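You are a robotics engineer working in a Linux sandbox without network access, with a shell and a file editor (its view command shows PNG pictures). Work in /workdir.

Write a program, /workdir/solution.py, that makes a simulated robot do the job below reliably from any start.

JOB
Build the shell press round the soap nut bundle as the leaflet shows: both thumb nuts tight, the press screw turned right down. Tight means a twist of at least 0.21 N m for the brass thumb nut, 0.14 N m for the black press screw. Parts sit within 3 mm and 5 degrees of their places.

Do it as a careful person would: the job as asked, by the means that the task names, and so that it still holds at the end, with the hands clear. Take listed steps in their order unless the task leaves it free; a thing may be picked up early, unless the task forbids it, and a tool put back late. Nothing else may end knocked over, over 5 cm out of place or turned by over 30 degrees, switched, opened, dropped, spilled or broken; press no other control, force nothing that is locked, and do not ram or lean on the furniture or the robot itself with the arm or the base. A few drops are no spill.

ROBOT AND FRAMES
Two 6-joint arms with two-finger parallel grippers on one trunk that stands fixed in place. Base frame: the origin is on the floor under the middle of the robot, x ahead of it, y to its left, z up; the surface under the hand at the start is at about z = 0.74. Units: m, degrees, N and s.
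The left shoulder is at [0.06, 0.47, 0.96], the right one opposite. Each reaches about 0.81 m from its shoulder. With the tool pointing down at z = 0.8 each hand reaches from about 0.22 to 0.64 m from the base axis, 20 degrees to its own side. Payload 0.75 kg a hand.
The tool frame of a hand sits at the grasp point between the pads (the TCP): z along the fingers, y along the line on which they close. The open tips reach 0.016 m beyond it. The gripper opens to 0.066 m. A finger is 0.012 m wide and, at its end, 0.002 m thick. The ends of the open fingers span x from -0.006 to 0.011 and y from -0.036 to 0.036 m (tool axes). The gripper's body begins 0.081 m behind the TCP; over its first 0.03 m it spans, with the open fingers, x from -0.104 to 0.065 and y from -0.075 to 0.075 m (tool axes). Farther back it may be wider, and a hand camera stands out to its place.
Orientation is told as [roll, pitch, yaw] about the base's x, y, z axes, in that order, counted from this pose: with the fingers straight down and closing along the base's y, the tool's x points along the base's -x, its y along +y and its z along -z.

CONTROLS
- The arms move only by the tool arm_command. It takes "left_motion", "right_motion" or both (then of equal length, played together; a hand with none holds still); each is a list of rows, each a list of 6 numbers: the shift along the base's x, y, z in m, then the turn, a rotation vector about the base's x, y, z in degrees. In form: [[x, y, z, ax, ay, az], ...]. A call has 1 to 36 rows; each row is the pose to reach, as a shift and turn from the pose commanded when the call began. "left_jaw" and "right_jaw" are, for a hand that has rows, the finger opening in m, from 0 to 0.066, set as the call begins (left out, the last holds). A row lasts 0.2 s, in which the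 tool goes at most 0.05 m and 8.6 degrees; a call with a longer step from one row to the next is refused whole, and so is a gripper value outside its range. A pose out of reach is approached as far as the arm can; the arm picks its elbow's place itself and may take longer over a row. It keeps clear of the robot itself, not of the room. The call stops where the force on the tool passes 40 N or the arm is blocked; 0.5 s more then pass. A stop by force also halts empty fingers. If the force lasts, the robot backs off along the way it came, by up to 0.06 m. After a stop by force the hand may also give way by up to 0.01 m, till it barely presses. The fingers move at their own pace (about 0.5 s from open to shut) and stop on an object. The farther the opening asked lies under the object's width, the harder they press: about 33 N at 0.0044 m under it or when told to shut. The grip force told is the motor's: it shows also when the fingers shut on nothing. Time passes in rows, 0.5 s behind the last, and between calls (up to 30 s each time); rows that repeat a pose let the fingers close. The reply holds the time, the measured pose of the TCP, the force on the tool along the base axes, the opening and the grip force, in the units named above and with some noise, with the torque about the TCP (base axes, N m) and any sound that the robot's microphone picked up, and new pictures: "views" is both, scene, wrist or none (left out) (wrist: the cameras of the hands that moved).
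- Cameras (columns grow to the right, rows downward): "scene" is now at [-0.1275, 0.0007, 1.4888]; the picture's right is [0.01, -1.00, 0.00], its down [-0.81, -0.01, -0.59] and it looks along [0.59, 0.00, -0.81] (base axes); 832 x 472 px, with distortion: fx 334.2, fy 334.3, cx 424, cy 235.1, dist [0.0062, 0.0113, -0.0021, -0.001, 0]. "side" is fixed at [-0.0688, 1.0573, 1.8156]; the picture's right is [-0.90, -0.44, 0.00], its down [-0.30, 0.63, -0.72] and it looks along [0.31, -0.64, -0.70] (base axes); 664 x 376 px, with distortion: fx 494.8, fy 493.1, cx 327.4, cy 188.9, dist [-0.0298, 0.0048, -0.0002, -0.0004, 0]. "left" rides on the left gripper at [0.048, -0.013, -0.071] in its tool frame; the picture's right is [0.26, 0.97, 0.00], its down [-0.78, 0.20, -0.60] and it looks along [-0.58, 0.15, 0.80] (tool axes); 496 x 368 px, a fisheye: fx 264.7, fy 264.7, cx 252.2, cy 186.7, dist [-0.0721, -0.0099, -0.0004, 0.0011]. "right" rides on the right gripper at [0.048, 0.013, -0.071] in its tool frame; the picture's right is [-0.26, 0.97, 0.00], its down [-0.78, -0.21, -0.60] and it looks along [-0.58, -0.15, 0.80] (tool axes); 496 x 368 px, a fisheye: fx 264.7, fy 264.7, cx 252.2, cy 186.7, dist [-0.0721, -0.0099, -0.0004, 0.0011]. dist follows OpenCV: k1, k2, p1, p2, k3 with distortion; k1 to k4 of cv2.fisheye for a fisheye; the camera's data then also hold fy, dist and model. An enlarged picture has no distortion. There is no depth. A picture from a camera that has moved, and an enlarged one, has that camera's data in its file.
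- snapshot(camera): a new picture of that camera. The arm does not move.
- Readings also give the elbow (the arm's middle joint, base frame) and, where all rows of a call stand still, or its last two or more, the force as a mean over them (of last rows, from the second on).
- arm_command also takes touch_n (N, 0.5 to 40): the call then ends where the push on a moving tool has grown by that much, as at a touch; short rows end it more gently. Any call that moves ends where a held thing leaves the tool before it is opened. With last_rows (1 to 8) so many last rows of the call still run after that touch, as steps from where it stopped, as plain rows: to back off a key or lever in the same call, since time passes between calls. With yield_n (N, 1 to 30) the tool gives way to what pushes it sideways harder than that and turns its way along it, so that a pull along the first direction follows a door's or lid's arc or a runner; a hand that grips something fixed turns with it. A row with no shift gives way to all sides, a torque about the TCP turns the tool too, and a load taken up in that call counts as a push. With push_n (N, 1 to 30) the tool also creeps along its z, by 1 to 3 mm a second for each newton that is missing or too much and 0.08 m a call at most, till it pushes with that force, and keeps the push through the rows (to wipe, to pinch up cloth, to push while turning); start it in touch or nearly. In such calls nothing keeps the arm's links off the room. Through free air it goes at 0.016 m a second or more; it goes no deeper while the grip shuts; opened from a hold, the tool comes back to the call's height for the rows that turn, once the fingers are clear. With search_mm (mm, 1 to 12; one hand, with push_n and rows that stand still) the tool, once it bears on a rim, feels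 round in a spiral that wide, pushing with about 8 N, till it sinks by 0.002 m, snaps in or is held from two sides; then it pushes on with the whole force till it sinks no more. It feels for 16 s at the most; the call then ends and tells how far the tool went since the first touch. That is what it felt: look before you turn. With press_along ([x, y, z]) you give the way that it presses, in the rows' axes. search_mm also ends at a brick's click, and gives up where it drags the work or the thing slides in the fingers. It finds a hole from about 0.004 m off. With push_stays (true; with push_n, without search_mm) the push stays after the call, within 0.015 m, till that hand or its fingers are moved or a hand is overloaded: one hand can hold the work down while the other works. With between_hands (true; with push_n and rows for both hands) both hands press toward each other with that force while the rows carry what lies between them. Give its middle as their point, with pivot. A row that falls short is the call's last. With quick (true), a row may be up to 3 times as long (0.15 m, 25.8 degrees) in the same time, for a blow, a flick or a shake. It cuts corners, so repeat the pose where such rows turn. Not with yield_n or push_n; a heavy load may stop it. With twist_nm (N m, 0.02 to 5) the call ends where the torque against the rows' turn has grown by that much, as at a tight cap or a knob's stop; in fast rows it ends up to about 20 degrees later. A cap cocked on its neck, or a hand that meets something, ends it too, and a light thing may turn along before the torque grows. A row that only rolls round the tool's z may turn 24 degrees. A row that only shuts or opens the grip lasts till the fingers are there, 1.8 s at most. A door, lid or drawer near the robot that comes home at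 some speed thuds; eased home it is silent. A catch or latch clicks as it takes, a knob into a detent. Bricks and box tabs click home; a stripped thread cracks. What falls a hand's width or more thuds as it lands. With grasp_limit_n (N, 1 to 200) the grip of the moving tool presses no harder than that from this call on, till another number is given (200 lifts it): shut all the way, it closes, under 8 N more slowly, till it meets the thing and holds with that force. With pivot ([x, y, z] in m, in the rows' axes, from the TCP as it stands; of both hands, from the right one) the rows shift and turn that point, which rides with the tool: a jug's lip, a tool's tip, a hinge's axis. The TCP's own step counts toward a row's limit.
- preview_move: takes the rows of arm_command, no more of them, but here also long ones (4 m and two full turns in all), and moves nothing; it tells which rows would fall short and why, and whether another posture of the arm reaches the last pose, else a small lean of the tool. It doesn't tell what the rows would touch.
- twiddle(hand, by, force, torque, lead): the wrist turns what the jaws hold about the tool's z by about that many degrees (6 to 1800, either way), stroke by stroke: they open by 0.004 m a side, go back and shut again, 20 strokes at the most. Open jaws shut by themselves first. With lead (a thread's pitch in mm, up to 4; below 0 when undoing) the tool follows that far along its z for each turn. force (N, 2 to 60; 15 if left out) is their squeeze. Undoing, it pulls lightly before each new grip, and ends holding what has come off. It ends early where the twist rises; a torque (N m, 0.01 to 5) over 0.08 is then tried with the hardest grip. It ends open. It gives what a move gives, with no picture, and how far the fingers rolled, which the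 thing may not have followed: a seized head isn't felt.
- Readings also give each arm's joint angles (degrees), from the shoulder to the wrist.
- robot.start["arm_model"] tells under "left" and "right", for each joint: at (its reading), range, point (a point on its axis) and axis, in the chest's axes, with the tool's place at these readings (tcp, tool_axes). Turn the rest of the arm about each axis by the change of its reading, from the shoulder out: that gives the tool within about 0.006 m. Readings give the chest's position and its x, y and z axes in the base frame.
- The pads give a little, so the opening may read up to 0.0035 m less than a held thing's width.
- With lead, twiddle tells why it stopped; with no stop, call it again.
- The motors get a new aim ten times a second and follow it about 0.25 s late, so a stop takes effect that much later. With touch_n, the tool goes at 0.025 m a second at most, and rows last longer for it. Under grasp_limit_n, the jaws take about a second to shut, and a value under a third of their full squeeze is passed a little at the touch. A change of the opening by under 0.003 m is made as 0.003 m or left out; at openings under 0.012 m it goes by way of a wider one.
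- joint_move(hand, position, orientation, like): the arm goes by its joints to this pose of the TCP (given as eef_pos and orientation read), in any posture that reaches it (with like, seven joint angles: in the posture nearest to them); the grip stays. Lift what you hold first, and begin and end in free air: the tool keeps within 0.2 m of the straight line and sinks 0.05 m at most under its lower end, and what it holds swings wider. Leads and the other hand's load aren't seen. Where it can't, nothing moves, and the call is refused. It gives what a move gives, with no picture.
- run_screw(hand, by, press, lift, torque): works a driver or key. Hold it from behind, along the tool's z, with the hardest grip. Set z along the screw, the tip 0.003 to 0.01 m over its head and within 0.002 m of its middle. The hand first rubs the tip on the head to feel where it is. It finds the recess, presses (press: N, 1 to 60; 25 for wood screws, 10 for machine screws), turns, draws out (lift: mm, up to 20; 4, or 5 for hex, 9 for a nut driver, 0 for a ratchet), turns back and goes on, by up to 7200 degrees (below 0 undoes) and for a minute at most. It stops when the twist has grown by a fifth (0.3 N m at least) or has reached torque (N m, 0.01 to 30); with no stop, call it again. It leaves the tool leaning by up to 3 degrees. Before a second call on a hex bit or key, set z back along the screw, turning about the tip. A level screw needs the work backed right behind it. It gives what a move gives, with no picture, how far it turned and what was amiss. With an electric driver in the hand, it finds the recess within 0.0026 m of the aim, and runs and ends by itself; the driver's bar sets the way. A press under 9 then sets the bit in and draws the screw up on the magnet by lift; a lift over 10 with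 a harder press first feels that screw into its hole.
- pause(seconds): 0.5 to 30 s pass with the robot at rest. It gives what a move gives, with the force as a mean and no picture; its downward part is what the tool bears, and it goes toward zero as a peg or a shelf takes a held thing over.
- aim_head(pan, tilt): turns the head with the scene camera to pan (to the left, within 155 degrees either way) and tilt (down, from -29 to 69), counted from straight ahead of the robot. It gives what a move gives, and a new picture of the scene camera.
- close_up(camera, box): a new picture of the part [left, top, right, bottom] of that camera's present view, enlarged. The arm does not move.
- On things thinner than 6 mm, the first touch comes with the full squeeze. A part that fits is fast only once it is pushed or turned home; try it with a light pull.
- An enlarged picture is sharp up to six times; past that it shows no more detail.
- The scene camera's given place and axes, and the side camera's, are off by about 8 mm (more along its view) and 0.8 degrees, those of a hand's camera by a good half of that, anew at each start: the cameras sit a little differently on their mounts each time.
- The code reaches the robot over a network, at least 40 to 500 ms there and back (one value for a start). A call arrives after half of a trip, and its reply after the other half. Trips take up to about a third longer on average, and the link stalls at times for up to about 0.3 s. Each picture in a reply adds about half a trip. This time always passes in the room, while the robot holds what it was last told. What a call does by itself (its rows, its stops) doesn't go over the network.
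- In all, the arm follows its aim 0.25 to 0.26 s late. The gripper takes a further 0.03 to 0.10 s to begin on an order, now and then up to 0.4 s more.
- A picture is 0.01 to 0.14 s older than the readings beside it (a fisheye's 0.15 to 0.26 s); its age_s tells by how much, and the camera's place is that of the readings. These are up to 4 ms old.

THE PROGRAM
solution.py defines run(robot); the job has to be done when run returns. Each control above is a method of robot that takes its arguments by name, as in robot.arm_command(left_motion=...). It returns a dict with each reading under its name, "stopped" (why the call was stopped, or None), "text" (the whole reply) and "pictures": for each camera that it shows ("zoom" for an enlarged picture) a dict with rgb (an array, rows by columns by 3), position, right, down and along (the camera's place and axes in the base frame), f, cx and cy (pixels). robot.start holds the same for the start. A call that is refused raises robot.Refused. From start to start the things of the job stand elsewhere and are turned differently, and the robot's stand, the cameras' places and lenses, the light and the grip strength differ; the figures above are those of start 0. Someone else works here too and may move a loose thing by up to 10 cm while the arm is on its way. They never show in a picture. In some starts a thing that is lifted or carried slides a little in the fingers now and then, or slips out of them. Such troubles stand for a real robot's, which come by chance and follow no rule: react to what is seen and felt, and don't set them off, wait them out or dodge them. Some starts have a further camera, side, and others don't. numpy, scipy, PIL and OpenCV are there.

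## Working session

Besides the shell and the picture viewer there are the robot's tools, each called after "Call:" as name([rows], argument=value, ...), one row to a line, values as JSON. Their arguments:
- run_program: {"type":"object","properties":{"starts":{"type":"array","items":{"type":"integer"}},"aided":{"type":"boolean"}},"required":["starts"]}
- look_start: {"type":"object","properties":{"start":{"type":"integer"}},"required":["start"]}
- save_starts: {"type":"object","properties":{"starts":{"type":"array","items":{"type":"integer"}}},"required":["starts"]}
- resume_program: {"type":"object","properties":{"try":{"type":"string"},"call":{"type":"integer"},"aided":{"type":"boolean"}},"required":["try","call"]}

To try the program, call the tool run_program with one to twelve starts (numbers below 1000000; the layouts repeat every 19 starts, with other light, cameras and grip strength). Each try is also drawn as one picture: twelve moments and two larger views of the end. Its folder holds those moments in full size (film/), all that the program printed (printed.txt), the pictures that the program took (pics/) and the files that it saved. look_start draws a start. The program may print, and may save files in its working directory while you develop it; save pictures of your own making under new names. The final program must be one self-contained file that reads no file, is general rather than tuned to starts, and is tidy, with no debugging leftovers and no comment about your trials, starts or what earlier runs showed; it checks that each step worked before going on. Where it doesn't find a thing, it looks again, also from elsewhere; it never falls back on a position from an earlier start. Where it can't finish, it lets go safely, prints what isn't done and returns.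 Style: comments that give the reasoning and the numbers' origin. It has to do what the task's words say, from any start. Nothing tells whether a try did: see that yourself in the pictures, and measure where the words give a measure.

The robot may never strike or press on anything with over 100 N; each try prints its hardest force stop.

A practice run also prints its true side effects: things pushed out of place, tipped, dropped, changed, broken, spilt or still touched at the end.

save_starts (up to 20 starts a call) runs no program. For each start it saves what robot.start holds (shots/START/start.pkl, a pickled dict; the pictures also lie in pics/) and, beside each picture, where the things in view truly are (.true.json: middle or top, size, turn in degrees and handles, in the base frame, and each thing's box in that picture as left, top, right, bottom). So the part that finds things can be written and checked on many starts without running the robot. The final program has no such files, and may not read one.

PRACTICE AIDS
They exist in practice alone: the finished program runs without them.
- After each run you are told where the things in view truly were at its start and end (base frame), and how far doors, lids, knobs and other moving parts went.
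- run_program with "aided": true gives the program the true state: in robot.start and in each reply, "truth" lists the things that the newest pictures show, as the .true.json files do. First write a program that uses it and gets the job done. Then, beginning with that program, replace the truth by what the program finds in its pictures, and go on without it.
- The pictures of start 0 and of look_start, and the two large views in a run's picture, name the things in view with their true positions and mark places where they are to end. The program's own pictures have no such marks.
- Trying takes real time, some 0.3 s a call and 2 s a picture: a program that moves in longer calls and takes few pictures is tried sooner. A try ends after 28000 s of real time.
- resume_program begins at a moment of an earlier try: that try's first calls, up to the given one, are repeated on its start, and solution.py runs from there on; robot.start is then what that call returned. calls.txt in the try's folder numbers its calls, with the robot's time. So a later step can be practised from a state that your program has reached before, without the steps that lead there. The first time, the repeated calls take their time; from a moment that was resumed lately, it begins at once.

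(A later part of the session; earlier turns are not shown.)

```bash
cd /workdir && cat src/fit.py src/find.py
```

```text
# ----------------------------------------------------------------------------
# Fitting shapes to pictures
# ----------------------------------------------------------------------------

class Body:
    """Something with a pose, counted from the body that carries it, if any."""

    def __init__(self, name, shape=None, place=None, parent=None):
        self.name, self.shape, self.parent = name, shape, parent
        self.local = np.eye(4) if place is None else place

    @property
    def pose(self):
        return self.local if self.parent is None else self.parent.pose @ self.local

    @pose.setter
    def pose(self, T):
        self.local = T if self.parent is None else inv(self.parent.pose) @ T

    @property
    def position(self):
        return self.pose[:3, 3]

    @property
    def axis(self):
        return self.pose[:3, 2]

    @property
    def middle(self):
        return apply(self.pose, self.shape.middle)

    def hang_on(self, parent):
        T = self.pose
        self.parent = parent
        self.pose = T

    def rides_on(self, other):
        return self is other or (self.parent is not None and self.parent.rides_on(other))


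def gap(a, b, enough=0.03):
    """The clearance between two bodies; beyond enough it is only a lower bound."""
    A, B = a.pose, b.pose
    apart = np.linalg.norm(apply(A, a.shape.middle) - apply(B, b.shape.middle)) - a.shape.radius - b.shape.radius
    if apart > enough:
        return apart
    between = inv(B) @ A
    return min(b.shape.distance(apply(between, a.shape.skin)), a.shape.distance(apply(inv(between), b.shape.skin)))


def freedom(shift=0.0, turn=0.0, axes=np.eye(3), about=None):
    """Columns of one-sigma changes of a pose: shift in mm and turn in degrees along the axes.

    about is the offset from the body's origin of the point that it would turn about.
    """
    shifts = axes * np.broadcast_to(shift, 3) * MM
    turns = axes * np.broadcast_to(turn, 3) * DEG
    lever = np.zeros((3, 3)) if about is None else np.cross(about, turns.T).T
    columns = np.block([[shifts, lever], [np.zeros((3, 3)), turns]])
    return columns[:, np.abs(columns).sum(axis=0) > 0]


class Traces:
    """The visible edge samples of one body in one picture, and how they move with the unknowns."""

    def __init__(self, picture, camera, body, scenery, free, spacing):
        self.picture, self.body = picture, body
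        T, C = body.pose, camera.pose
        eye = C[:3, 3]
        points, tangents, facing = body.shape.outline(apply(inv(T), eye))
        index = np.flatnonzero(facing)
        world = apply(T, points[index])
        shown = picture.shows(apply(inv(C), world))
        index, world = index[shown], world[shown]
        for other in scenery:
            if len(index) and may_hide(other, world, eye):
                # Look from just in front of the edge, so that what it rests on does not hide it.
                back, front = inv(other.pose), world + 2.5 * MM * unit(eye - world)
                grow = -0.25 * MM if other is body else 0.5 * MM
                seen = ~other.shape.hides(apply(back, front), apply(back, eye), grow)
                index, world = index[seen], world[seen]
        inside = apply(inv(C), world)
        pixels = picture.project(inside)
        slopes = np.stack([(picture.project(inside + d * 1e-5) - pixels) / 1e-5 for d in C[:3, :3]], axis=2)
        along = np.einsum('nij,nj->ni', slopes, tangents[index] @ T[:3, :3].T)
        # Thin the samples out to about one in so many pixels of edge.
        keep = np.diff(np.floor(np.cumsum(np.minimum(np.linalg.norm(along, axis=1) * Shape.STEP * MM / spacing, 1))),
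                       prepend=0) > 0
        self.index, self.world, self.pixels, slopes = index[keep], world[keep], pixels[keep], slopes[keep]
        self.normals = unit(along[keep] @ [[0, 1], [-1, 0]])
        self.scale = picture.focal[0] / np.linalg.norm(inside[keep], axis=1)  # pixels a metre
        self.layer = np.round(np.arctan2(*self.normals.T[::-1]) * DIRECTIONS / math.pi).astype(int) % DIRECTIONS
        blocks = [np.zeros((len(slopes), 2, 0))]
        for mover, basis in free.items():
            sign = int(body.rides_on(mover)) - int(camera.rides_on(mover))
            turning = np.cross((self.world - mover.position)[:, None], slopes)
            blocks.append(sign * np.concatenate([slopes, turning], axis=2) @ basis)
        self.motion = np.concatenate(blocks, axis=2)
        self.across = np.einsum('ni,nik->nk', self.normals, self.motion)

    def hits(self):
        """How well each sample lies on an edge, from 0 to 1."""
        offsets, weights = self.picture.edges_across(self.pixels, self.normals, 5)
        near = np.abs(offsets) < np.hypot(0.9, 0.3 * MM * self.scale)[:, None]
        return np.minimum((weights * near).max(axis=1) / 0.4, 1)

    def runs_along(self, other):
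        """Which samples lie within about a millimetre of one of the other's edges, and in its direction."""
        apart = other.pixels - self.pixels[:, None]
        aside = np.abs(np.einsum('nmi,ni->nm', apart, self.normals)) < np.hypot(1.5, 0.9 * MM * self.scale)[:, None]
        alike = np.abs(self.normals @ other.normals.T) > math.cos(20 * DEG)
        return (aside & alike & (np.linalg.norm(apart, axis=2) < 8)).any(axis=1)


def may_hide(body, points, eye):
    aside = np.linalg.norm(np.cross(unit(points - eye), body.middle - eye), axis=1)
    return aside.min() < body.shape.radius + 2 * MM


class Fit:
    """Moves the free bodies so that the targets' edges lie on edges in the pictures.

    views are (picture, camera) pairs, and free tells how far each body may be off (see freedom).
    The unknowns count in those sigmas, so their prior is a unit Gaussian.
    """

    def __init__(self, views, targets, free, scenery):
        self.views, self.targets, self.free, self.scenery = views, targets, free, scenery
        self.count = sum(basis.shape[1] for basis in free.values())
        self.state = np.zeros(self.count)
        self.information, self.covariance = np.eye(self.count), np.eye(self.count)
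        self.random = np.random.default_rng(0)
        self.start = {body: body.local for body in free}
        self.start_world = {body: body.pose for body in free}

    def set(self, state):
        self.state, first = state, 0
        for body, basis in self.free.items():
            change = basis @ state[first:first + basis.shape[1]]
            first += basis.shape[1]
            shift, turn = change.reshape(2, 3) @ self.start_world[body][:3, :3]
            body.local = self.start[body] @ pose(shift, rot(turn))

    def undo(self):
        self.set(np.zeros(self.count))

    def traces(self, spacing):
        found = [Traces(picture, camera, body, self.scenery, self.free, spacing)
                 for picture, camera in self.views for body in self.targets]
        return [t for t in found if len(t.index) > 2]

    def search(self, samples=2500):
        """Finds the right basin by trying many poses against blurred edges, the best ones ever finer."""
        for rounds in ((1.0, 0.4), (0.15,)):
            traces = self.traces(8)
            if not traces:
                break
            sway = np.median(np.concatenate([np.linalg.norm(t.motion, axis=(1, 2)) for t in traces]))
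            pool = self.state[None]
            for width in rounds:
                tolerance = max(1.3, 0.17 * sway * width)
                credits = {picture: picture.edge_credit(tolerance) for picture in {t.picture for t in traces}}
                for shrink in (1.0, 0.4):
                    noise = self.random.standard_normal((samples, self.count)) * width * shrink
                    pool = np.vstack([pool, pool[np.arange(samples) % len(pool)] + noise])
                    score = -0.5 * (pool ** 2).sum(axis=1)
                    change = (pool - self.state).astype(np.float32)
                    for t in traces:
                        moved = (change @ t.motion.reshape(-1, self.count).T.astype(np.float32))
                        pixels = t.pixels.astype(np.float32) + moved.reshape(len(pool), -1, 2)
                        score += t.picture.earned(credits[t.picture], pixels, t.layer).sum(axis=1)
                    pool = pool[np.argsort(-score)[:25]]
            self.set(pool[0])
        self.covariance = np.eye(self.count) * 0.2 ** 2
        return self

    def refine(self, rounds=3):
        """Least squares on the edges found across the predicted ones, from many starts at first."""
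        for number in range(rounds):
            traces = self.traces(4)
            if not traces:
                break
            offsets, weights = [], []
            for t in traces:
                sway = np.sqrt(np.einsum('nk,kl,nl->n', t.across, self.covariance, t.across))
                found = t.picture.edges_across(t.pixels, t.normals, int(np.clip(2.5 * sway.max() + 3, 4, 24)))
                offsets.append(found[0])
                weights.append(found[1])
            offsets, weights = np.vstack(offsets), np.vstack(weights)
            J = np.vstack([t.across for t in traces])
            # An edge is good to half a pixel, and the shapes to about 0.15 mm.
            floor = np.hypot(0.5, 0.15 * MM * np.concatenate([t.scale for t in traces]))
            sway = np.sqrt(np.einsum('nk,kl,nl->n', J, self.covariance, J))
            starts = self.random.multivariate_normal(np.zeros(self.count), self.covariance, 1 if number else 24)
            starts[0] = 0
            for blur in (0.5, 0.35, 0.25, 0.17, 0.1, 0.05, 0, 0, 0):
                width = np.hypot(floor, blur * sway)
                misses = offsets - (starts @ J.T)[..., None]
                shares = weights * np.exp(-0.5 * np.minimum((misses / width[:, None]) ** 2, 60))
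                total = shares.sum(axis=2) + 0.08
                # Neighbouring samples err alike, so about six of them count as one.
                pull = (shares * misses).sum(axis=2) / total / (6 * width ** 2)
                stiffness = (1 - 0.08 / total) / (6 * width ** 2)
                information = (J.T * stiffness[:, None]) @ J + np.eye(self.count)
                gradient = pull @ J - self.state - starts
                starts = starts + np.linalg.solve(information, gradient[..., None])[..., 0]
            best = np.argmax(np.log(total).sum(axis=1) / 6 - 0.5 * ((self.state + starts) ** 2).sum(axis=1))
            self.set(self.state + starts[best])
            self.information = information[best]
            self.covariance = 4 * np.linalg.inv(self.information)
        return self

    def support(self):
        """The share of the visible edge samples that lie on an edge."""
        hits = np.concatenate([np.zeros(0)] + [t.hits() for t in self.traces(4)])
        return hits.sum() / max(len(hits), 1)


# ----------------------------------------------------------------------------
# Finding things in the head camera's picture of the whole table
# ----------------------------------------------------------------------------

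def mosaic(tiles):
    """Joins overlapping close-ups of one view; they are exposed differently, so they are blended."""
    f = tiles[0]['f']
    spans = [(np.array([[0, 0], t['rgb'].shape[1::-1]]) - (t['cx'], t['cy'])) * f / t['f'] for t in tiles]
    low, high = np.min(spans, axis=(0, 1)), np.max(spans, axis=(0, 1))
    size = tuple(int(n) for n in high - low)
    total = np.zeros((size[1], size[0], 4), np.float32)
    for tile in tiles:
        k = f / tile['f']
        rows, columns = (np.minimum(np.arange(n) + 1, n - np.arange(n)).clip(0, 60) for n in tile['rgb'].shape[:2])
        weight = np.outer(rows, columns).astype(np.float32)[..., None]
        onto = np.c_[k * np.eye(2), -low - 0.5 - k * (np.array([tile['cx'], tile['cy']]) - 0.5)]
        total += cv2.warpAffine(np.dstack([tile['rgb'] * weight, weight]), onto, size, flags=cv2.INTER_CUBIC)
    rgb = (total[..., :3] / np.maximum(total[..., 3:], 0.01)).clip(0, 255)
    return Picture({**tiles[0], 'rgb': rgb, 'cx': -low[0], 'cy': -low[1]})


def grid(low, high, step):
    xs, ys = (np.arange(a, b + step / 2, step) for a, b in zip(low, high))
    return np.stack(np.meshgrid(xs, ys), axis=-1).reshape(-1, 2)


def inside(body, places):
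    """How far the places are inside the edge of the board or of the frame's base; below zero off it."""
    flat = (np.asarray(places)[..., :2] - body.position[:2]) @ body.pose[:2, :2]
    return (body.shape.floor[:2] - np.abs(flat)).min(axis=-1)


def surface(bodies, places, margin=0.0):
    """The height of the table at the places, or of the slabs among the bodies, that far inside their edges."""
    return np.max([np.where(inside(body, places) > margin, body.position[2] + body.shape.floor[2], TABLE)
                   for body in bodies if body.shape.floor is not None], axis=0)


def stood(bodies, shape, axes, places):
    """Where the shape's origin is when it lies with these axes and its middle over the places."""
    depth = ((shape.skin - shape.middle) @ axes.T)[:, 2].min()
    return np.concatenate([places, (surface(bodies, places) - depth)[..., None]], axis=-1) - axes @ shape.middle


def support_of(views, body, scenery):
    """The support of one body in the last of the views.

    All directions count alike, or any straight line would pass for a disc seen edge on. Edges that would be
    there without the body do not count, or the cup would pass for the sieve. And a pose is the less likely
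    the deeper it lies in what it should stand on, beyond the 5 mm that a height may be off.
    """
    picture, camera = views[-1]
    t = Traces(picture, camera, body, scenery, {}, 4)
    if len(t.index) < 3:
        return 0.0
    weights, own = 1 / (np.bincount(t.layer)[t.layer] + 3), np.ones(len(t.index), bool)
    others = [other for other in scenery if other is not body]
    for other in others:
        if may_hide(other, t.world, camera.position):
            own &= ~t.runs_along(Traces(picture, camera, other, others, {}, 4))
    skin = apply(body.pose, body.shape.skin)
    sunk = (surface(others, skin, 5 * MM) - skin[:, 2]).max() / MM
    return t.hits() @ (weights * own) / max(weights @ own, 0.6 * weights.sum(), 1) - 0.06 * max(sunk - 5, 0)


def fit_part(views, part, scenery, shift, tilt, turn):
    """Fits a loose part that may be off by so many mm and degrees. Returns the share of its edges that show."""
    def freedoms(along, up, tilt, turn):
        spin = 0 if part.shape.round else turn
        return np.c_[freedom((along, along, up)),
                     freedom(0, (tilt, tilt, spin), part.pose[:3, :3], part.middle - part.position)]

    Fit(views, [part], {part: freedoms(shift, 2, tilt, turn)}, scenery).search(1500).refine()
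    loose, support = part.pose, support_of(views, part, scenery)
    axes = swing(part.axis, UP) @ loose[:3, :3]
    origin = part.middle - axes @ part.shape.middle
    foot = apply(loose, part.shape.skin[part.shape.skin[:, 2] < 1 * MM])
    floor = surface([body for body in scenery if body is not part], foot, 2 * MM).max()
    if angle_between(part.axis, UP) < 12 * DEG and abs(origin[2] - floor) < 14 * MM:
        # Flat on what is under it is the likelier pose, if that explains the edges about as well.
        part.pose = pose((*origin[:2], floor), axes)
        Fit(views, [part], {part: freedoms(2, 1, 0, 2)}, scenery).refine()
        flat = support_of(views, part, scenery)
        if flat > support - 0.04:
            return flat
        part.pose = loose
    return support


def tilts(step):
    """Attitudes of a round part all over the sphere, so many degrees apart."""
    return [rot(UP * a) @ rot([tilt * DEG, 0, 0]) for tilt in range(step, 180, step)
            for a in np.arange(0, 2 * math.pi, step * DEG / math.sin(tilt * DEG))] + [DOWN]


def turn_over(views, part, scenery):
    """A tilted part has much the same outline in many attitudes, the bundle most of all. So all are tried
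    about its middle, and the one that explains the most edge wins; the less tilted, if they tie."""
    (picture, camera), middle, first = views[0], part.middle, part.pose
    credit = picture.edge_credit(max(2, 0.8 * MM * picture.focal[0] / np.linalg.norm(middle - camera.position)))
    shifts = np.random.default_rng(0).standard_normal((150, 3))
    scores = []
    for axes in tilts(12):
        part.pose = pose(middle - axes @ part.shape.middle, axes)
        t = Traces(picture, camera, part, [part], {part: freedom(1.5)}, 5)
        earned = picture.earned(credit, t.pixels + np.einsum('nik,sk->sni', t.motion, shifts), t.layer)
        scores.append(((earned - 0.3).sum(axis=1).max(), part.pose))
    offers = []
    for part.pose in [first] + [T for _, T in sorted(scores, key=lambda item: -item[0])[:4]]:
        support = fit_part(views, part, scenery, 2, 6, 20)
        count = len(Traces(picture, camera, part, scenery, {}, 4).index)
        offers.append(((support - 0.5) * count * (1 + 0.06 * part.axis[2]), support, part.pose))
    _, support, part.pose = max(offers, key=lambda offer: offer[0])
    return support


class Survey:
    """One picture of the work area, in which things are looked for by their outlines.

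    What has been found is struck out, so that the rest is sought among the edges left over.
    Mirages are places where something once seemed to lie, but did not show from close by.
    """

    AREA = (0.20, -0.52), (0.72, 0.52)  # from the robot's base plate to the leaflet, and within reach

    def __init__(self, picture, mirages, camera=None):
        self.picture, self.mirages = picture, mirages
        self.camera = camera or Body('scene', place=picture.told)
        self.explained = np.zeros(picture.edges.shape[1:], np.uint8)
        self.credits = {}

    def pixels(self, points):
        return self.picture.project(apply(inv(self.camera.pose), points))

    def view_of(self, body):
        half = (body.shape.radius + 25 * MM) * self.picture.focal[0] / np.linalg.norm(body.middle - self.camera.position)
        return [(self.picture.around(self.pixels(body.middle), half), self.camera)]

    def discredit(self, body):
        """What is taken off the support of a find, for each time that something was sought there in vain."""
        return 0.08 * sum(np.linalg.norm(body.middle - place) < 20 * MM for place in self.mirages)

    def strike_out(self, body):
        for skin in body.shape.skins:
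            outline = cv2.convexHull(self.pixels(apply(body.pose, skin)).round().astype(np.int32))
            cv2.fillConvexPoly(self.explained, outline, 1)
            cv2.polylines(self.explained, [outline], True, 1, 5)

    def strike_out_edges(self, body):
        """For the board: parts lie on it and across its rim, so only its own edges are taken away."""
        t = Traces(self.picture, self.camera, body, [body], {}, 1)
        for k, layer in enumerate(self.picture.edges):
            band = np.zeros(layer.shape, np.uint8)
            for pixel in t.pixels[(t.layer - k + 1) % DIRECTIONS < 3].round().astype(int):
                cv2.circle(band, tuple(pixel.tolist()), 5, 1, -1)
            layer[band > 0] = False
        self.picture.measure_edges()
        self.credits = {}

    def places(self, known, shape, step):
        """The places of the work area with enough unexplained edge round them to be this shape."""
        board, places = known[0], grid(*self.AREA, step)
        middles = np.c_[places, surface(known, places) + shape.middle[2]]
        shown = self.picture.shows(apply(inv(self.camera.pose), middles))
        places, pixels = places[shown], self.pixels(middles[shown])
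        half = shape.radius * self.picture.focal[0] / ((TABLE - self.camera.position[2]) / self.camera.axis[2])
        left_over = (self.picture.edges.any(axis=0) & (self.explained == 0)).astype(np.float32)
        length = cv2.boxFilter(left_over, -1, (int(2 * half),) * 2, normalize=False)
        behind_board = (places - board.position[:2]) @ board.pose[:2, 1] > board.shape.floor[1] + 25 * MM
        return places[(self.picture.look_up(length[None], pixels, 0) > 2.5 * half) & ~behind_board]

    def scan(self, shape, poses, tolerance):
        """Scores the shape at many poses, given as (axes, origins) pairs; the best ones come first."""
        if tolerance not in self.credits:
            self.credits[tolerance] = self.picture.edge_credit(tolerance)
        credit, back = self.credits[tolerance], inv(self.camera.pose)
        focal, centre = self.picture.focal.astype(np.float32), self.picture.centre.astype(np.float32)
        found = []
        for axes, origins in poses:
            # The outline changes little over 15 cm, so one serves a whole block of places.
            blocks = np.floor(origins[:, :2] / 0.15) @ (1, 100)
            for block in np.unique(blocks):
                these = origins[blocks == block]
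                trial = Body('trial', shape, pose(these.mean(axis=0), axes))
                t = Traces(self.picture, self.camera, trial, [trial], {}, max(5, 150 * shape.radius))
                if len(t.index) < 12:
                    continue
                points = (apply(back, t.world).astype(np.float32)
                          + ((these - trial.position) @ back[:3, :3].T).astype(np.float32)[:, None])
                pixels = points[..., :2] / points[..., 2:] * focal + centre
                earned = self.picture.earned(credit, pixels, t.layer)
                score = (earned * (1 - 0.8 * self.picture.look_up(self.explained[None], pixels, 0))).mean(axis=1)
                for _ in range(2):
                    best = np.argmax(score)
                    found.append((score[best], pose(these[best], axes)))
                    score[np.linalg.norm(these - these[best], axis=1) < 20 * MM] = -1
        return [T for score, T in sorted(found, key=lambda item: -item[0]) if score > 0.12]

    def find_board(self, board):
        """Finds the board, long side towards the robot; as it lies level, it also levels the camera."""
        places = grid((0.40, -0.30), (0.66, 0.30), 10 * MM)
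        origins = np.c_[places, np.full(len(places), TABLE)]
        poses = [(rot(UP * turn * DEG), origins) for turn in range(-120, -59, 2)]
        for T in self.scan(board.shape, poses, 9)[:3]:
            board.pose, self.camera.pose = T, self.picture.told
            free = {self.camera: freedom(8, 0.8), board: freedom((10, 10, 0), (0, 0, 2))}
            if Fit([(self.picture, self.camera)], [board], free, [board]).search(1200).refine(4).support() > 0.45:
                self.strike_out_edges(board)
                return True
        return False

    def find_board_again(self, board):
        """The head has not moved, but the board lies loose on the table."""
        view, before = [(self.picture, self.camera)], board.pose
        fit = Fit(view, [board], {board: freedom((4, 4, 0), (0, 0, 1))}, [board]).search(800).refine(4)
        if fit.support() < 0.45 and not self.find_board(board):
            board.pose = before
        self.strike_out_edges(board)

    def candidates(self, part, known, toppled):
        """The best few fitted poses of a part, standing or in any attitude, with their support."""
        shape = part.shape
        attitudes = [rot(UP * a) for a in np.arange(0, shape.period, shape.period / shape.turns)]
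        if toppled and part.name == 'bridge':  # one end propped up, rolled over an edge, on its side or back
            tips = [(0, 13), (0, 25), (0, -13), (0, -25), (22, 0), (-22, 0), (90, 0), (-90, 0), (180, 0)]
            attitudes = [axes @ rot([roll * DEG, pitch * DEG, 0]) for axes in attitudes for roll, pitch in tips]
        elif toppled and part.name == 'screw':  # mostly on its tip and the knob's rim, with the lobes any way
            tips = [about_z(a * DEG) @ about_y(65 * DEG) for a in range(0, 360, 10)] + [DOWN]
            attitudes = [tip @ axes for axes in attitudes for tip in tips] + tilts(22)
        elif toppled:
            attitudes = tilts(22)
        step = max(2.5 * MM, shape.radius / 20)
        places = self.places(known, shape, step)
        poses = [(axes, stood(known, shape, axes, places)) for axes in attitudes]
        results, tried = [], []
        for T in self.scan(shape, poses, 2.5 if step < 3 * MM else 5):
            trial = Body(part.name, shape, T)
            if any(np.linalg.norm(trial.middle - middle) < 15 * MM and angle_between(trial.axis, axis) < 30 * DEG
                   for middle, axis in tried):
                continue
            tried.append((trial.middle, trial.axis))
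            tilt = 0 if part.name == 'frame' else 10
            support = fit_part(self.view_of(trial), trial, known + [trial], 1.2 * step / MM, tilt, 5)
            support += 0.08 * (toppled and part.name == 'screw')  # its thread shows, and has no straight outline
            results.append((support - self.discredit(trial), trial.pose))
            if len(results) == (6 if toppled else 3):
                break
        return results

    def find(self, parts, known):
        """Finds the parts, the clearest first, among the known things, of which the board is the first.
        Returns those that it did not find."""
        missing, known = list(parts), list(known)
        for toppled, enough in ((False, 0.75), (True, 0.68)):
            offers = []
            for part in missing:
                if not any(part.shape is other.shape for _, other, _ in offers):
                    offers += [(support, part, T) for attitude in {False, toppled}
                               for support, T in self.candidates(part, known, attitude)]
            for support, like, T in sorted(offers, key=lambda offer: -offer[0]):
                part = next((part for part in missing if part.shape is like.shape), None)
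                trial = Body('trial', like.shape, T)
                if part and support > enough and all(gap(trial, other) > -4 * MM for other in known[1:]):
                    part.pose = T
                    if part.axis[2] < 0.98 and part.name != 'bridge':
                        turn_over(self.view_of(part), part, known + [part])
                    missing.remove(part)
                    known.append(part)
                    self.strike_out(part)
        return missing
```

```bash
cd /workdir && cat src/kin.py src/arm.py
```

```text
# ----------------------------------------------------------------------------
# The arms
# ----------------------------------------------------------------------------

class Setback(Exception):
    """A step did not go as it should."""


def about_y(angle):
    c, s = math.cos(angle), math.sin(angle)
    return np.array([[c, 0, s], [0, 1, 0], [-s, 0, c]])


def about_z(angle):
    c, s = math.cos(angle), math.sin(angle)
    return np.array([[c, -s, 0], [s, c, 0], [0, 0, 1]])


def tool_axes(azimuth, lean=0.0, roll=0.0):
    """Fingers leaning out of the vertical towards azimuth, then rolled about their own axis."""
    return about_z(azimuth) @ about_y(-lean) @ about_z(roll) @ DOWN


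class Linkage:
    """Shoulder yaw and pitch, elbow, forearm roll, wrist pitch and tool roll, from the robot's arm model."""

    def __init__(self, model, chest):
        points = apply(chest, model['point'])
        self.shoulder, elbow, wrist = points[1], points[3], points[5]
        self.upper = np.linalg.norm(elbow - self.shoulder)
        self.fore = np.linalg.norm(wrist - elbow)
        self.hand = np.linalg.norm(apply(chest, model['tcp']) - wrist)

    def span(self, T):
        """From the shoulder to the wrist."""
        return T[:3, 3] - self.hand * T[:3, 2] - self.shoulder

    def stretch(self, T):
        return np.linalg.norm(self.span(T)) / (self.upper + self.fore)

    def drawn_in(self, T, stretch):
        """T, moved level towards the shoulder if it would stretch the arm more than that."""
        span = self.span(T)
        room = math.sqrt(max((stretch * (self.upper + self.fore)) ** 2 - span[2] ** 2, 0.01))
        return shifted(T, -unit(span * (1, 1, 0)) * max(np.linalg.norm(span[:2]) - room, 0))

    def angles(self, T):
        span, a, b = self.span(T), self.upper, self.fore
        c = np.clip(np.linalg.norm(span), 0.1, 0.999 * (a + b))
        pitch = angle_between(span, UP) - math.acos((a * a + c * c - b * b) / (2 * a * c))
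        elbow = math.acos((c * c - a * a - b * b) / (2 * a * b))
        rest = (about_z(heading(span)) @ about_y(pitch + elbow)).T @ T[:3, :3]
        side = 1 if rest[0, 2] >= 0 else -1  # of the two wrist postures, the one with less forearm roll
        roll, bend = heading(side * rest[:, 2]), side * angle_between(rest[:, 2], UP)
        return np.array([heading(span), pitch, elbow, roll, bend,
                         heading(((about_z(roll) @ about_y(bend)).T @ rest)[:, 0])])

    def chain(self, q):
        """The tool's pose, the joints' axes, and a point on each axis."""
        yawed = about_z(q[0])
        forearm = yawed @ about_y(q[1] + q[2]) @ about_z(q[3])
        tool = forearm @ about_y(q[4]) @ about_z(q[5])
        elbow = self.shoulder + self.upper * (yawed @ about_y(q[1]))[:, 2]
        wrist = elbow + self.fore * forearm[:, 2]
        axes = np.array([UP, yawed[:, 1], yawed[:, 1], forearm[:, 2], forearm[:, 1], tool[:, 2]])
        points = np.array([self.shoulder, self.shoulder, elbow, wrist, wrist, wrist])
        return pose(wrist + self.hand * tool[:, 2], tool), axes, points

    def forward(self, q):
        return self.chain(q)[0]

    def jacobian(self, q):
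        T, axes, points = self.chain(q)
        return np.c_[np.cross(axes, T[:3, 3] - points), axes].T

    def play(self, q):
        """Half the width of each joint's friction band; the shoulder's grows with the weight it holds out."""
        out = self.upper * math.sin(q[1]) + self.fore * math.sin(q[1] + q[2])
        return np.array([0.08, max(1.5 * out - 0.05, 0.3), 0.2, 0.15, 0.08, 0.05]) * DEG


class ReadingError:
    """Where the hand truly is, given what the motors read, learnt from looks at known things.

    A Gaussian process: fixed offsets of the joints, of the head camera's world and of the fingers, which
    carry over to any posture, and a rest that holds only near the posture where it was seen.
    """

    JOINTS = np.array([0.5, 0.8, 1.0, 1.5, 1.5, 2.5]) * DEG
    REST = np.repeat([1.5 * MM, 0.35 * DEG], 3)

    def __init__(self, linkage):
        self.linkage = linkage
        self.seen = []  # the read pose, the error found there and its covariance
        self.solve()

    def causes(self, read):
        world = freedom((10, 10, 2), (0.1, 0.1, 0.8), about=-read[:3, 3])
        tool = freedom((0.7, 0.7, 0), (0.3, 0.3, 0), read[:3, :3])
        return np.c_[self.linkage.jacobian(self.linkage.angles(read)) * self.JOINTS, world, tool]

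    def kernel(self, read):
        apart = (((self.poses[:, :3, 3] - read[:3, 3]) / 0.2) ** 2
                 + ((self.poses[:, :3, 2] - read[:3, 2]) / 0.7) ** 2).sum(axis=1)
        return self.causes(read) @ self.all_causes.T + np.kron(np.exp(-0.5 * apart), np.diag(self.REST ** 2))

    def solve(self):
        self.poses = np.array([read for read, _, _ in self.seen]).reshape(-1, 4, 4)
        self.all_causes = np.vstack([np.zeros((0, 16))] + [self.causes(read) for read in self.poses])
        gram = np.vstack([np.zeros((0, len(self.all_causes)))] + [self.kernel(read) for read in self.poses])
        for k, (_, _, covariance) in enumerate(self.seen):
            # Older looks were at other things, whose own places are a little off; the newest one rules.
            aged = np.diag(self.REST ** 2) * (0.4 if k < len(self.seen) - 1 else 0.001)
            gram[6 * k:6 * k + 6, 6 * k:6 * k + 6] += covariance + aged
        self.precision = np.linalg.inv(gram)
        self.weights = self.precision @ np.ravel([error for _, error, _ in self.seen])

    def learn(self, read, true, covariance):
        self.seen = self.seen[-29:] + [(read, difference(true, read), covariance)]
        self.solve()

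    def true(self, read):
        return nudged(read, self.kernel(read) @ self.weights)

    def read(self, true):
        read = true
        for _ in range(3):
            read = nudged(read, difference(true, self.true(read)))
        return read

    def doubt(self, read):
        """How far the true pose may be from the predicted one, as columns of one-sigma changes."""
        causes, kernel = self.causes(read), self.kernel(read)
        return np.linalg.cholesky(causes @ causes.T + np.diag(2 * self.REST ** 2) - kernel @ self.precision @ kernel.T)


class Arm:
    """One arm with its gripper and camera. Poses are true ones, in the head camera's world, unless called read."""

    OPEN = 66 * MM

    def __init__(self, name, start):
        self.name, self.side = name, 1 if name == 'right' else -1
        self.linkage = Linkage(start['arm_model'][name], pose(start['chest position'], np.transpose(start['chest axes'])))
        self.error = ReadingError(self.linkage)
        self.hand = Body('hand', palm_shape(self.side))
        self.fingers = [Body('finger', finger_shape(side), parent=self.hand) for side in (1, -1)]
        self.forearm = Shape().tube(0, 35, 0, self.linkage.fore / MM)
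        self.held = None
        self.update(start)
        self.command = self.read     # the pose that the robot has been told to hold
        self.expected = self.joints  # where that command leaves the joints on average, if the hand is free
        self.slack = np.zeros(6)     # how far the command lies beyond that, within the friction bands
        self.camera = Body('camera', place=inv(self.read) @ Picture(start['pictures'][name]).told, parent=self.hand)

    def update(self, reply):
        turn = Rotation.from_euler('xyz', reply[self.name + '_orientation'], degrees=True).as_matrix()
        self.read = pose(reply[self.name + '_eef_pos'], turn @ DOWN)
        self.hand.pose = self.error.true(self.read)
        self.angles = reply[self.name + '_joint angles']
        self.opening = reply[self.name + '_opening']
        self.twist = -np.dot(reply[self.name + '_wrist_torque'], self.read[:3, 2])  # what holds a clockwise turn back
        for finger, side in zip(self.fingers, (1, -1)):
            finger.local = pose((0, side * self.opening / 2, 0))

    @property
    def joints(self):
        return self.linkage.angles(self.read)

    def take_stock(self):
        """After a move that the robot has ended, the command is where the hand is."""
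        self.command, self.expected, self.slack = self.read, self.joints, np.zeros(6)

    def take(self, part):
        self.held = part
        part.hang_on(self.hand)

    def let_go(self):
        part, self.held = self.held, None
        part.hang_on(None)
        return part

    def grips(self, part):
        """Whether the jaws are as far apart as on this part; the pads give by up to 3.5 mm."""
        return -7 * MM < self.opening - part.width < 5 * MM

    def miss(self, T, within, point=PAD):
        """How far a point of the hand is from its place at T, in units of within: mm along each tool axis."""
        return np.linalg.norm((apply(self.hand.pose, point) - apply(T, point)) @ T[:3, :3] / MM / within)

    def joints_for(self, T):
        return self.linkage.angles(self.error.read(T))

    def strain(self, T):
        """How awkward a pose is for the arm; infinite if it is out of reach."""
        if self.linkage.stretch(T) > 1.02:
            return math.inf
        read = nudged(T, difference(T, self.error.true(T)))
        stretch = self.linkage.stretch(read)
        roll, bend, spin = self.linkage.angles(read)[3:] / DEG
        # Near the straight arm and the straight wrist, small moves take large turns of the joints,
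        # and rows cannot take the wrist through its straight position.
        if stretch > 0.982 or abs(roll) > 70 or abs(spin) > 160 or not 7 < bend < 115:
            return math.inf
        return ((max(stretch - 0.92, 0) / 0.05) ** 2 + (roll / 45) ** 2 + (spin / 160) ** 2
                + (max(25 - bend, 0) / 12) ** 2)

    def stand_ins(self, T, opening, load=None):
        """Copies of hand, fingers, forearm and load (a shape and its place in the hand) for the hand at T."""
        _, axes, points = self.linkage.chain(self.linkage.angles(T))
        bodies = [Body('hand', self.hand.shape, T), Body('forearm', self.forearm, pose(points[2], swing(UP, axes[3])))]
        bodies += [Body('finger', finger.shape, T @ pose((0, side * opening / 2, 0)))
                   for finger, side in zip(self.fingers, (1, -1))]
        return bodies + ([Body('load', load[0], T @ load[1])] if load else [])

    def straight(self, T, start=None):
        """Joint angles along a straight line to T."""
        first = self.linkage.forward(self.expected) if start is None else self.error.read(start)
        change = difference(self.error.read(T), first)
        count = 1 + int(np.linalg.norm(change[:3]) / 0.02)
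        return [self.linkage.angles(nudged(first, change * (k + 1) / count)) for k in range(count)]

    def commands(self, path, speed):
        """The poses to command, row by row, to take the joints through path, and the slack that they leave.

        A joint only moves once its command is beyond its friction band, so each joint is commanded that
        much ahead in the way that it goes. The rows start and end gently.
        """
        path = np.array([self.expected] + list(path))
        poses = [self.linkage.forward(q) for q in path]
        # At full speed a row is 36 mm or 7 degrees, which leaves room for the play within the robot's limits.
        steps = [max(np.linalg.norm(d[:3]) / 0.036, np.linalg.norm(d[3:]) / (7 * DEG), np.abs(turn).max() / (15 * DEG))
                 for d, turn in zip(map(difference, poses[1:], poses), np.diff(path, axis=0))]
        way = np.r_[0, np.cumsum(steps)] / speed + 1e-9 * np.arange(len(path))
        count = math.ceil(way[-1] + min(2, 2 * way[-1]))
        pace = np.minimum(np.minimum(np.arange(count) + 1, count - np.arange(count)), 3)
        reached, slack = path[0], self.slack
        poses = [self.linkage.forward(reached + slack)]
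        for s in np.cumsum(pace) / pace.sum() * way[-1]:
            q = np.array([np.interp(s, way, angle) for angle in path.T])
            play = self.linkage.play(q)
            reached, slack = q, np.clip(slack + 5 * (q - reached), -play, play)
            last, change = poses[-1], difference(self.linkage.forward(reached + slack), poses[-1])
            pieces = math.ceil(max(np.linalg.norm(change[:3]) / 0.049, np.linalg.norm(change[3:]) / (8.4 * DEG), 0.1))
            poses += [nudged(last, change * (k + 1) / pieces) for k in range(pieces)]
        return poses, slack


class Motion:
    """Sends the arms' moves and keeps their readings up to date."""

    def __init__(self, robot):
        self.robot = robot
        self.arms = [Arm(name, robot.start) for name in ('left', 'right')]

    def call(self, control, **arguments):
        try:
            reply = getattr(self.robot, control)(**arguments)
        except self.robot.Refused as refusal:
            raise Setback('the robot refused %s: %s' % (control, refusal))
        if 'left_eef_pos' in reply:
            for arm in self.arms:
                arm.update(reply)
        return reply

    def rows(self, rows, jaws=None, **options):
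        """One call of arm_command; rows are changes of each arm's command. Returns why it ended early, if it did."""
        for arm, changes in rows.items():
            options[arm.name + '_motion'] = np.round(np.array(changes) / np.repeat([1, DEG], 3), 6).tolist()
            if jaws is not None:
                options[arm.name + '_jaw'] = float(np.clip(jaws, 0, Arm.OPEN))
        reply = self.call('arm_command', **options)
        trouble = reply['stopped'] or next((key for key in reply if 'out of reach' in key), None)
        for arm, changes in rows.items():
            arm.command = nudged(arm.command, changes[-1])
            if trouble:
                arm.take_stock()
        return trouble

    def send(self, poses, jaws=None, hold=0, **options):
        """Commands each arm's poses. The first stands for its present command, from which it differs by the sag."""
        count = max(len(p) for p in poses.values()) + hold
        for arm, p in poses.items():
            sag = difference(arm.command, p[0])
            poses[arm] = [nudged(T, sag) for T in p + p[-1:] * (count - len(p))]
        # Rows count from their call's start, and twenty of them stay under half a turn.
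        for first in range(1, count, 20):
            rows = {arm: [difference(T, arm.command) for T in p[first:first + 20]] for arm, p in poses.items()}
            trouble = self.rows(rows, jaws if first == 1 else None, **options)
            if trouble:
                raise Setback('a move ended early: %s' % trouble)

    def anchor(self, arm):
        """Commands the hand's present pose outright, so that the command is known whatever went before."""
        told = arm.read
        orientation = Rotation.from_matrix(told[:3, :3] @ DOWN).as_euler('xyz', degrees=True)
        with contextlib.suppress(Setback):  # refused, it has moved nothing, and the old command holds
            self.call('joint_move', hand=arm.name, position=told[:3, 3].tolist(), orientation=orientation.tolist(),
                      like=arm.angles)
            arm.take_stock()
            arm.command = told

    def follow(self, paths, speed=1.0, touching=False, **options):
        """Takes arms along paths of joint angles. touching: something may hold the hand back."""
        plans = {arm: arm.commands(path, speed) for arm, path in paths.items()}
        before = {arm: arm.read for arm in paths}
        self.send({arm: plan[0] for arm, plan in plans.items()}, **options)
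        for arm, path in paths.items():
            # Each stop scatters by about 0.6 mm, so after a short move only half of the miss is put right.
            travelled = np.linalg.norm(difference(arm.read, before[arm]) * np.repeat([1, 0.2], 3))
            trust = 0 if touching else min(0.45 + travelled / 0.15, 0.85)
            arm.expected, arm.slack = path[-1] + trust * (arm.joints - path[-1]), plans[arm][1]

    def move(self, arm, T, **options):
        self.follow({arm: arm.straight(T)}, **options)

    def peck(self, arm, T, back, **options):
        """Comes at T afresh from so far back, so that the joints always stop on the same side of their play."""
        start = shifted(T, back)
        self.follow({arm: arm.straight(start) + arm.straight(T, start)}, speed=0.15, hold=1, **options)

    def jaws(self, arms, opening, force=200):
        self.rows({arm: np.zeros((3, 6)) for arm in arms}, opening, grasp_limit_n=force)

    def roll(self, arm, spin, step, wait=0, **options):
        """Turns the last joint alone to spin, by at most step a row, after so many rows at rest.
        Returns whether it was stopped by the twist."""
        spins = np.linspace(arm.expected[5], spin, 1 + math.ceil(abs(spin - arm.expected[5]) / step))
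        spins = np.r_[[spins[0]] * wait, spins[1:]]
        for piece in np.array_split(spins, math.ceil(len(spins) / 36)):
            turns = np.outer(piece - arm.expected[5], np.r_[0, 0, 0, arm.command[:3, 2]])
            arm.expected = np.r_[arm.expected[:5], piece[-1]]
            trouble = self.rows({arm: turns}, **options)
            if trouble and 'torque' in trouble:
                return True
            if trouble:
                raise Setback('a turn ended early: %s' % trouble)
        return False

    def relax(self, arms):
        """Takes the command back to where the hand is, so that it neither pushes nor springs away when let go."""
        poses, before = {}, {arm: arm.joints for arm in arms}
        for arm, now in before.items():
            command = arm.expected + arm.slack
            count = 2 + int(np.abs(command - now).max() / DEG)
            poses[arm] = [arm.linkage.forward(q) for q in np.linspace(command, now, count)]
        self.send(poses, hold=1)
        for arm, now in before.items():
            arm.expected, arm.slack = now, np.zeros(6)
```

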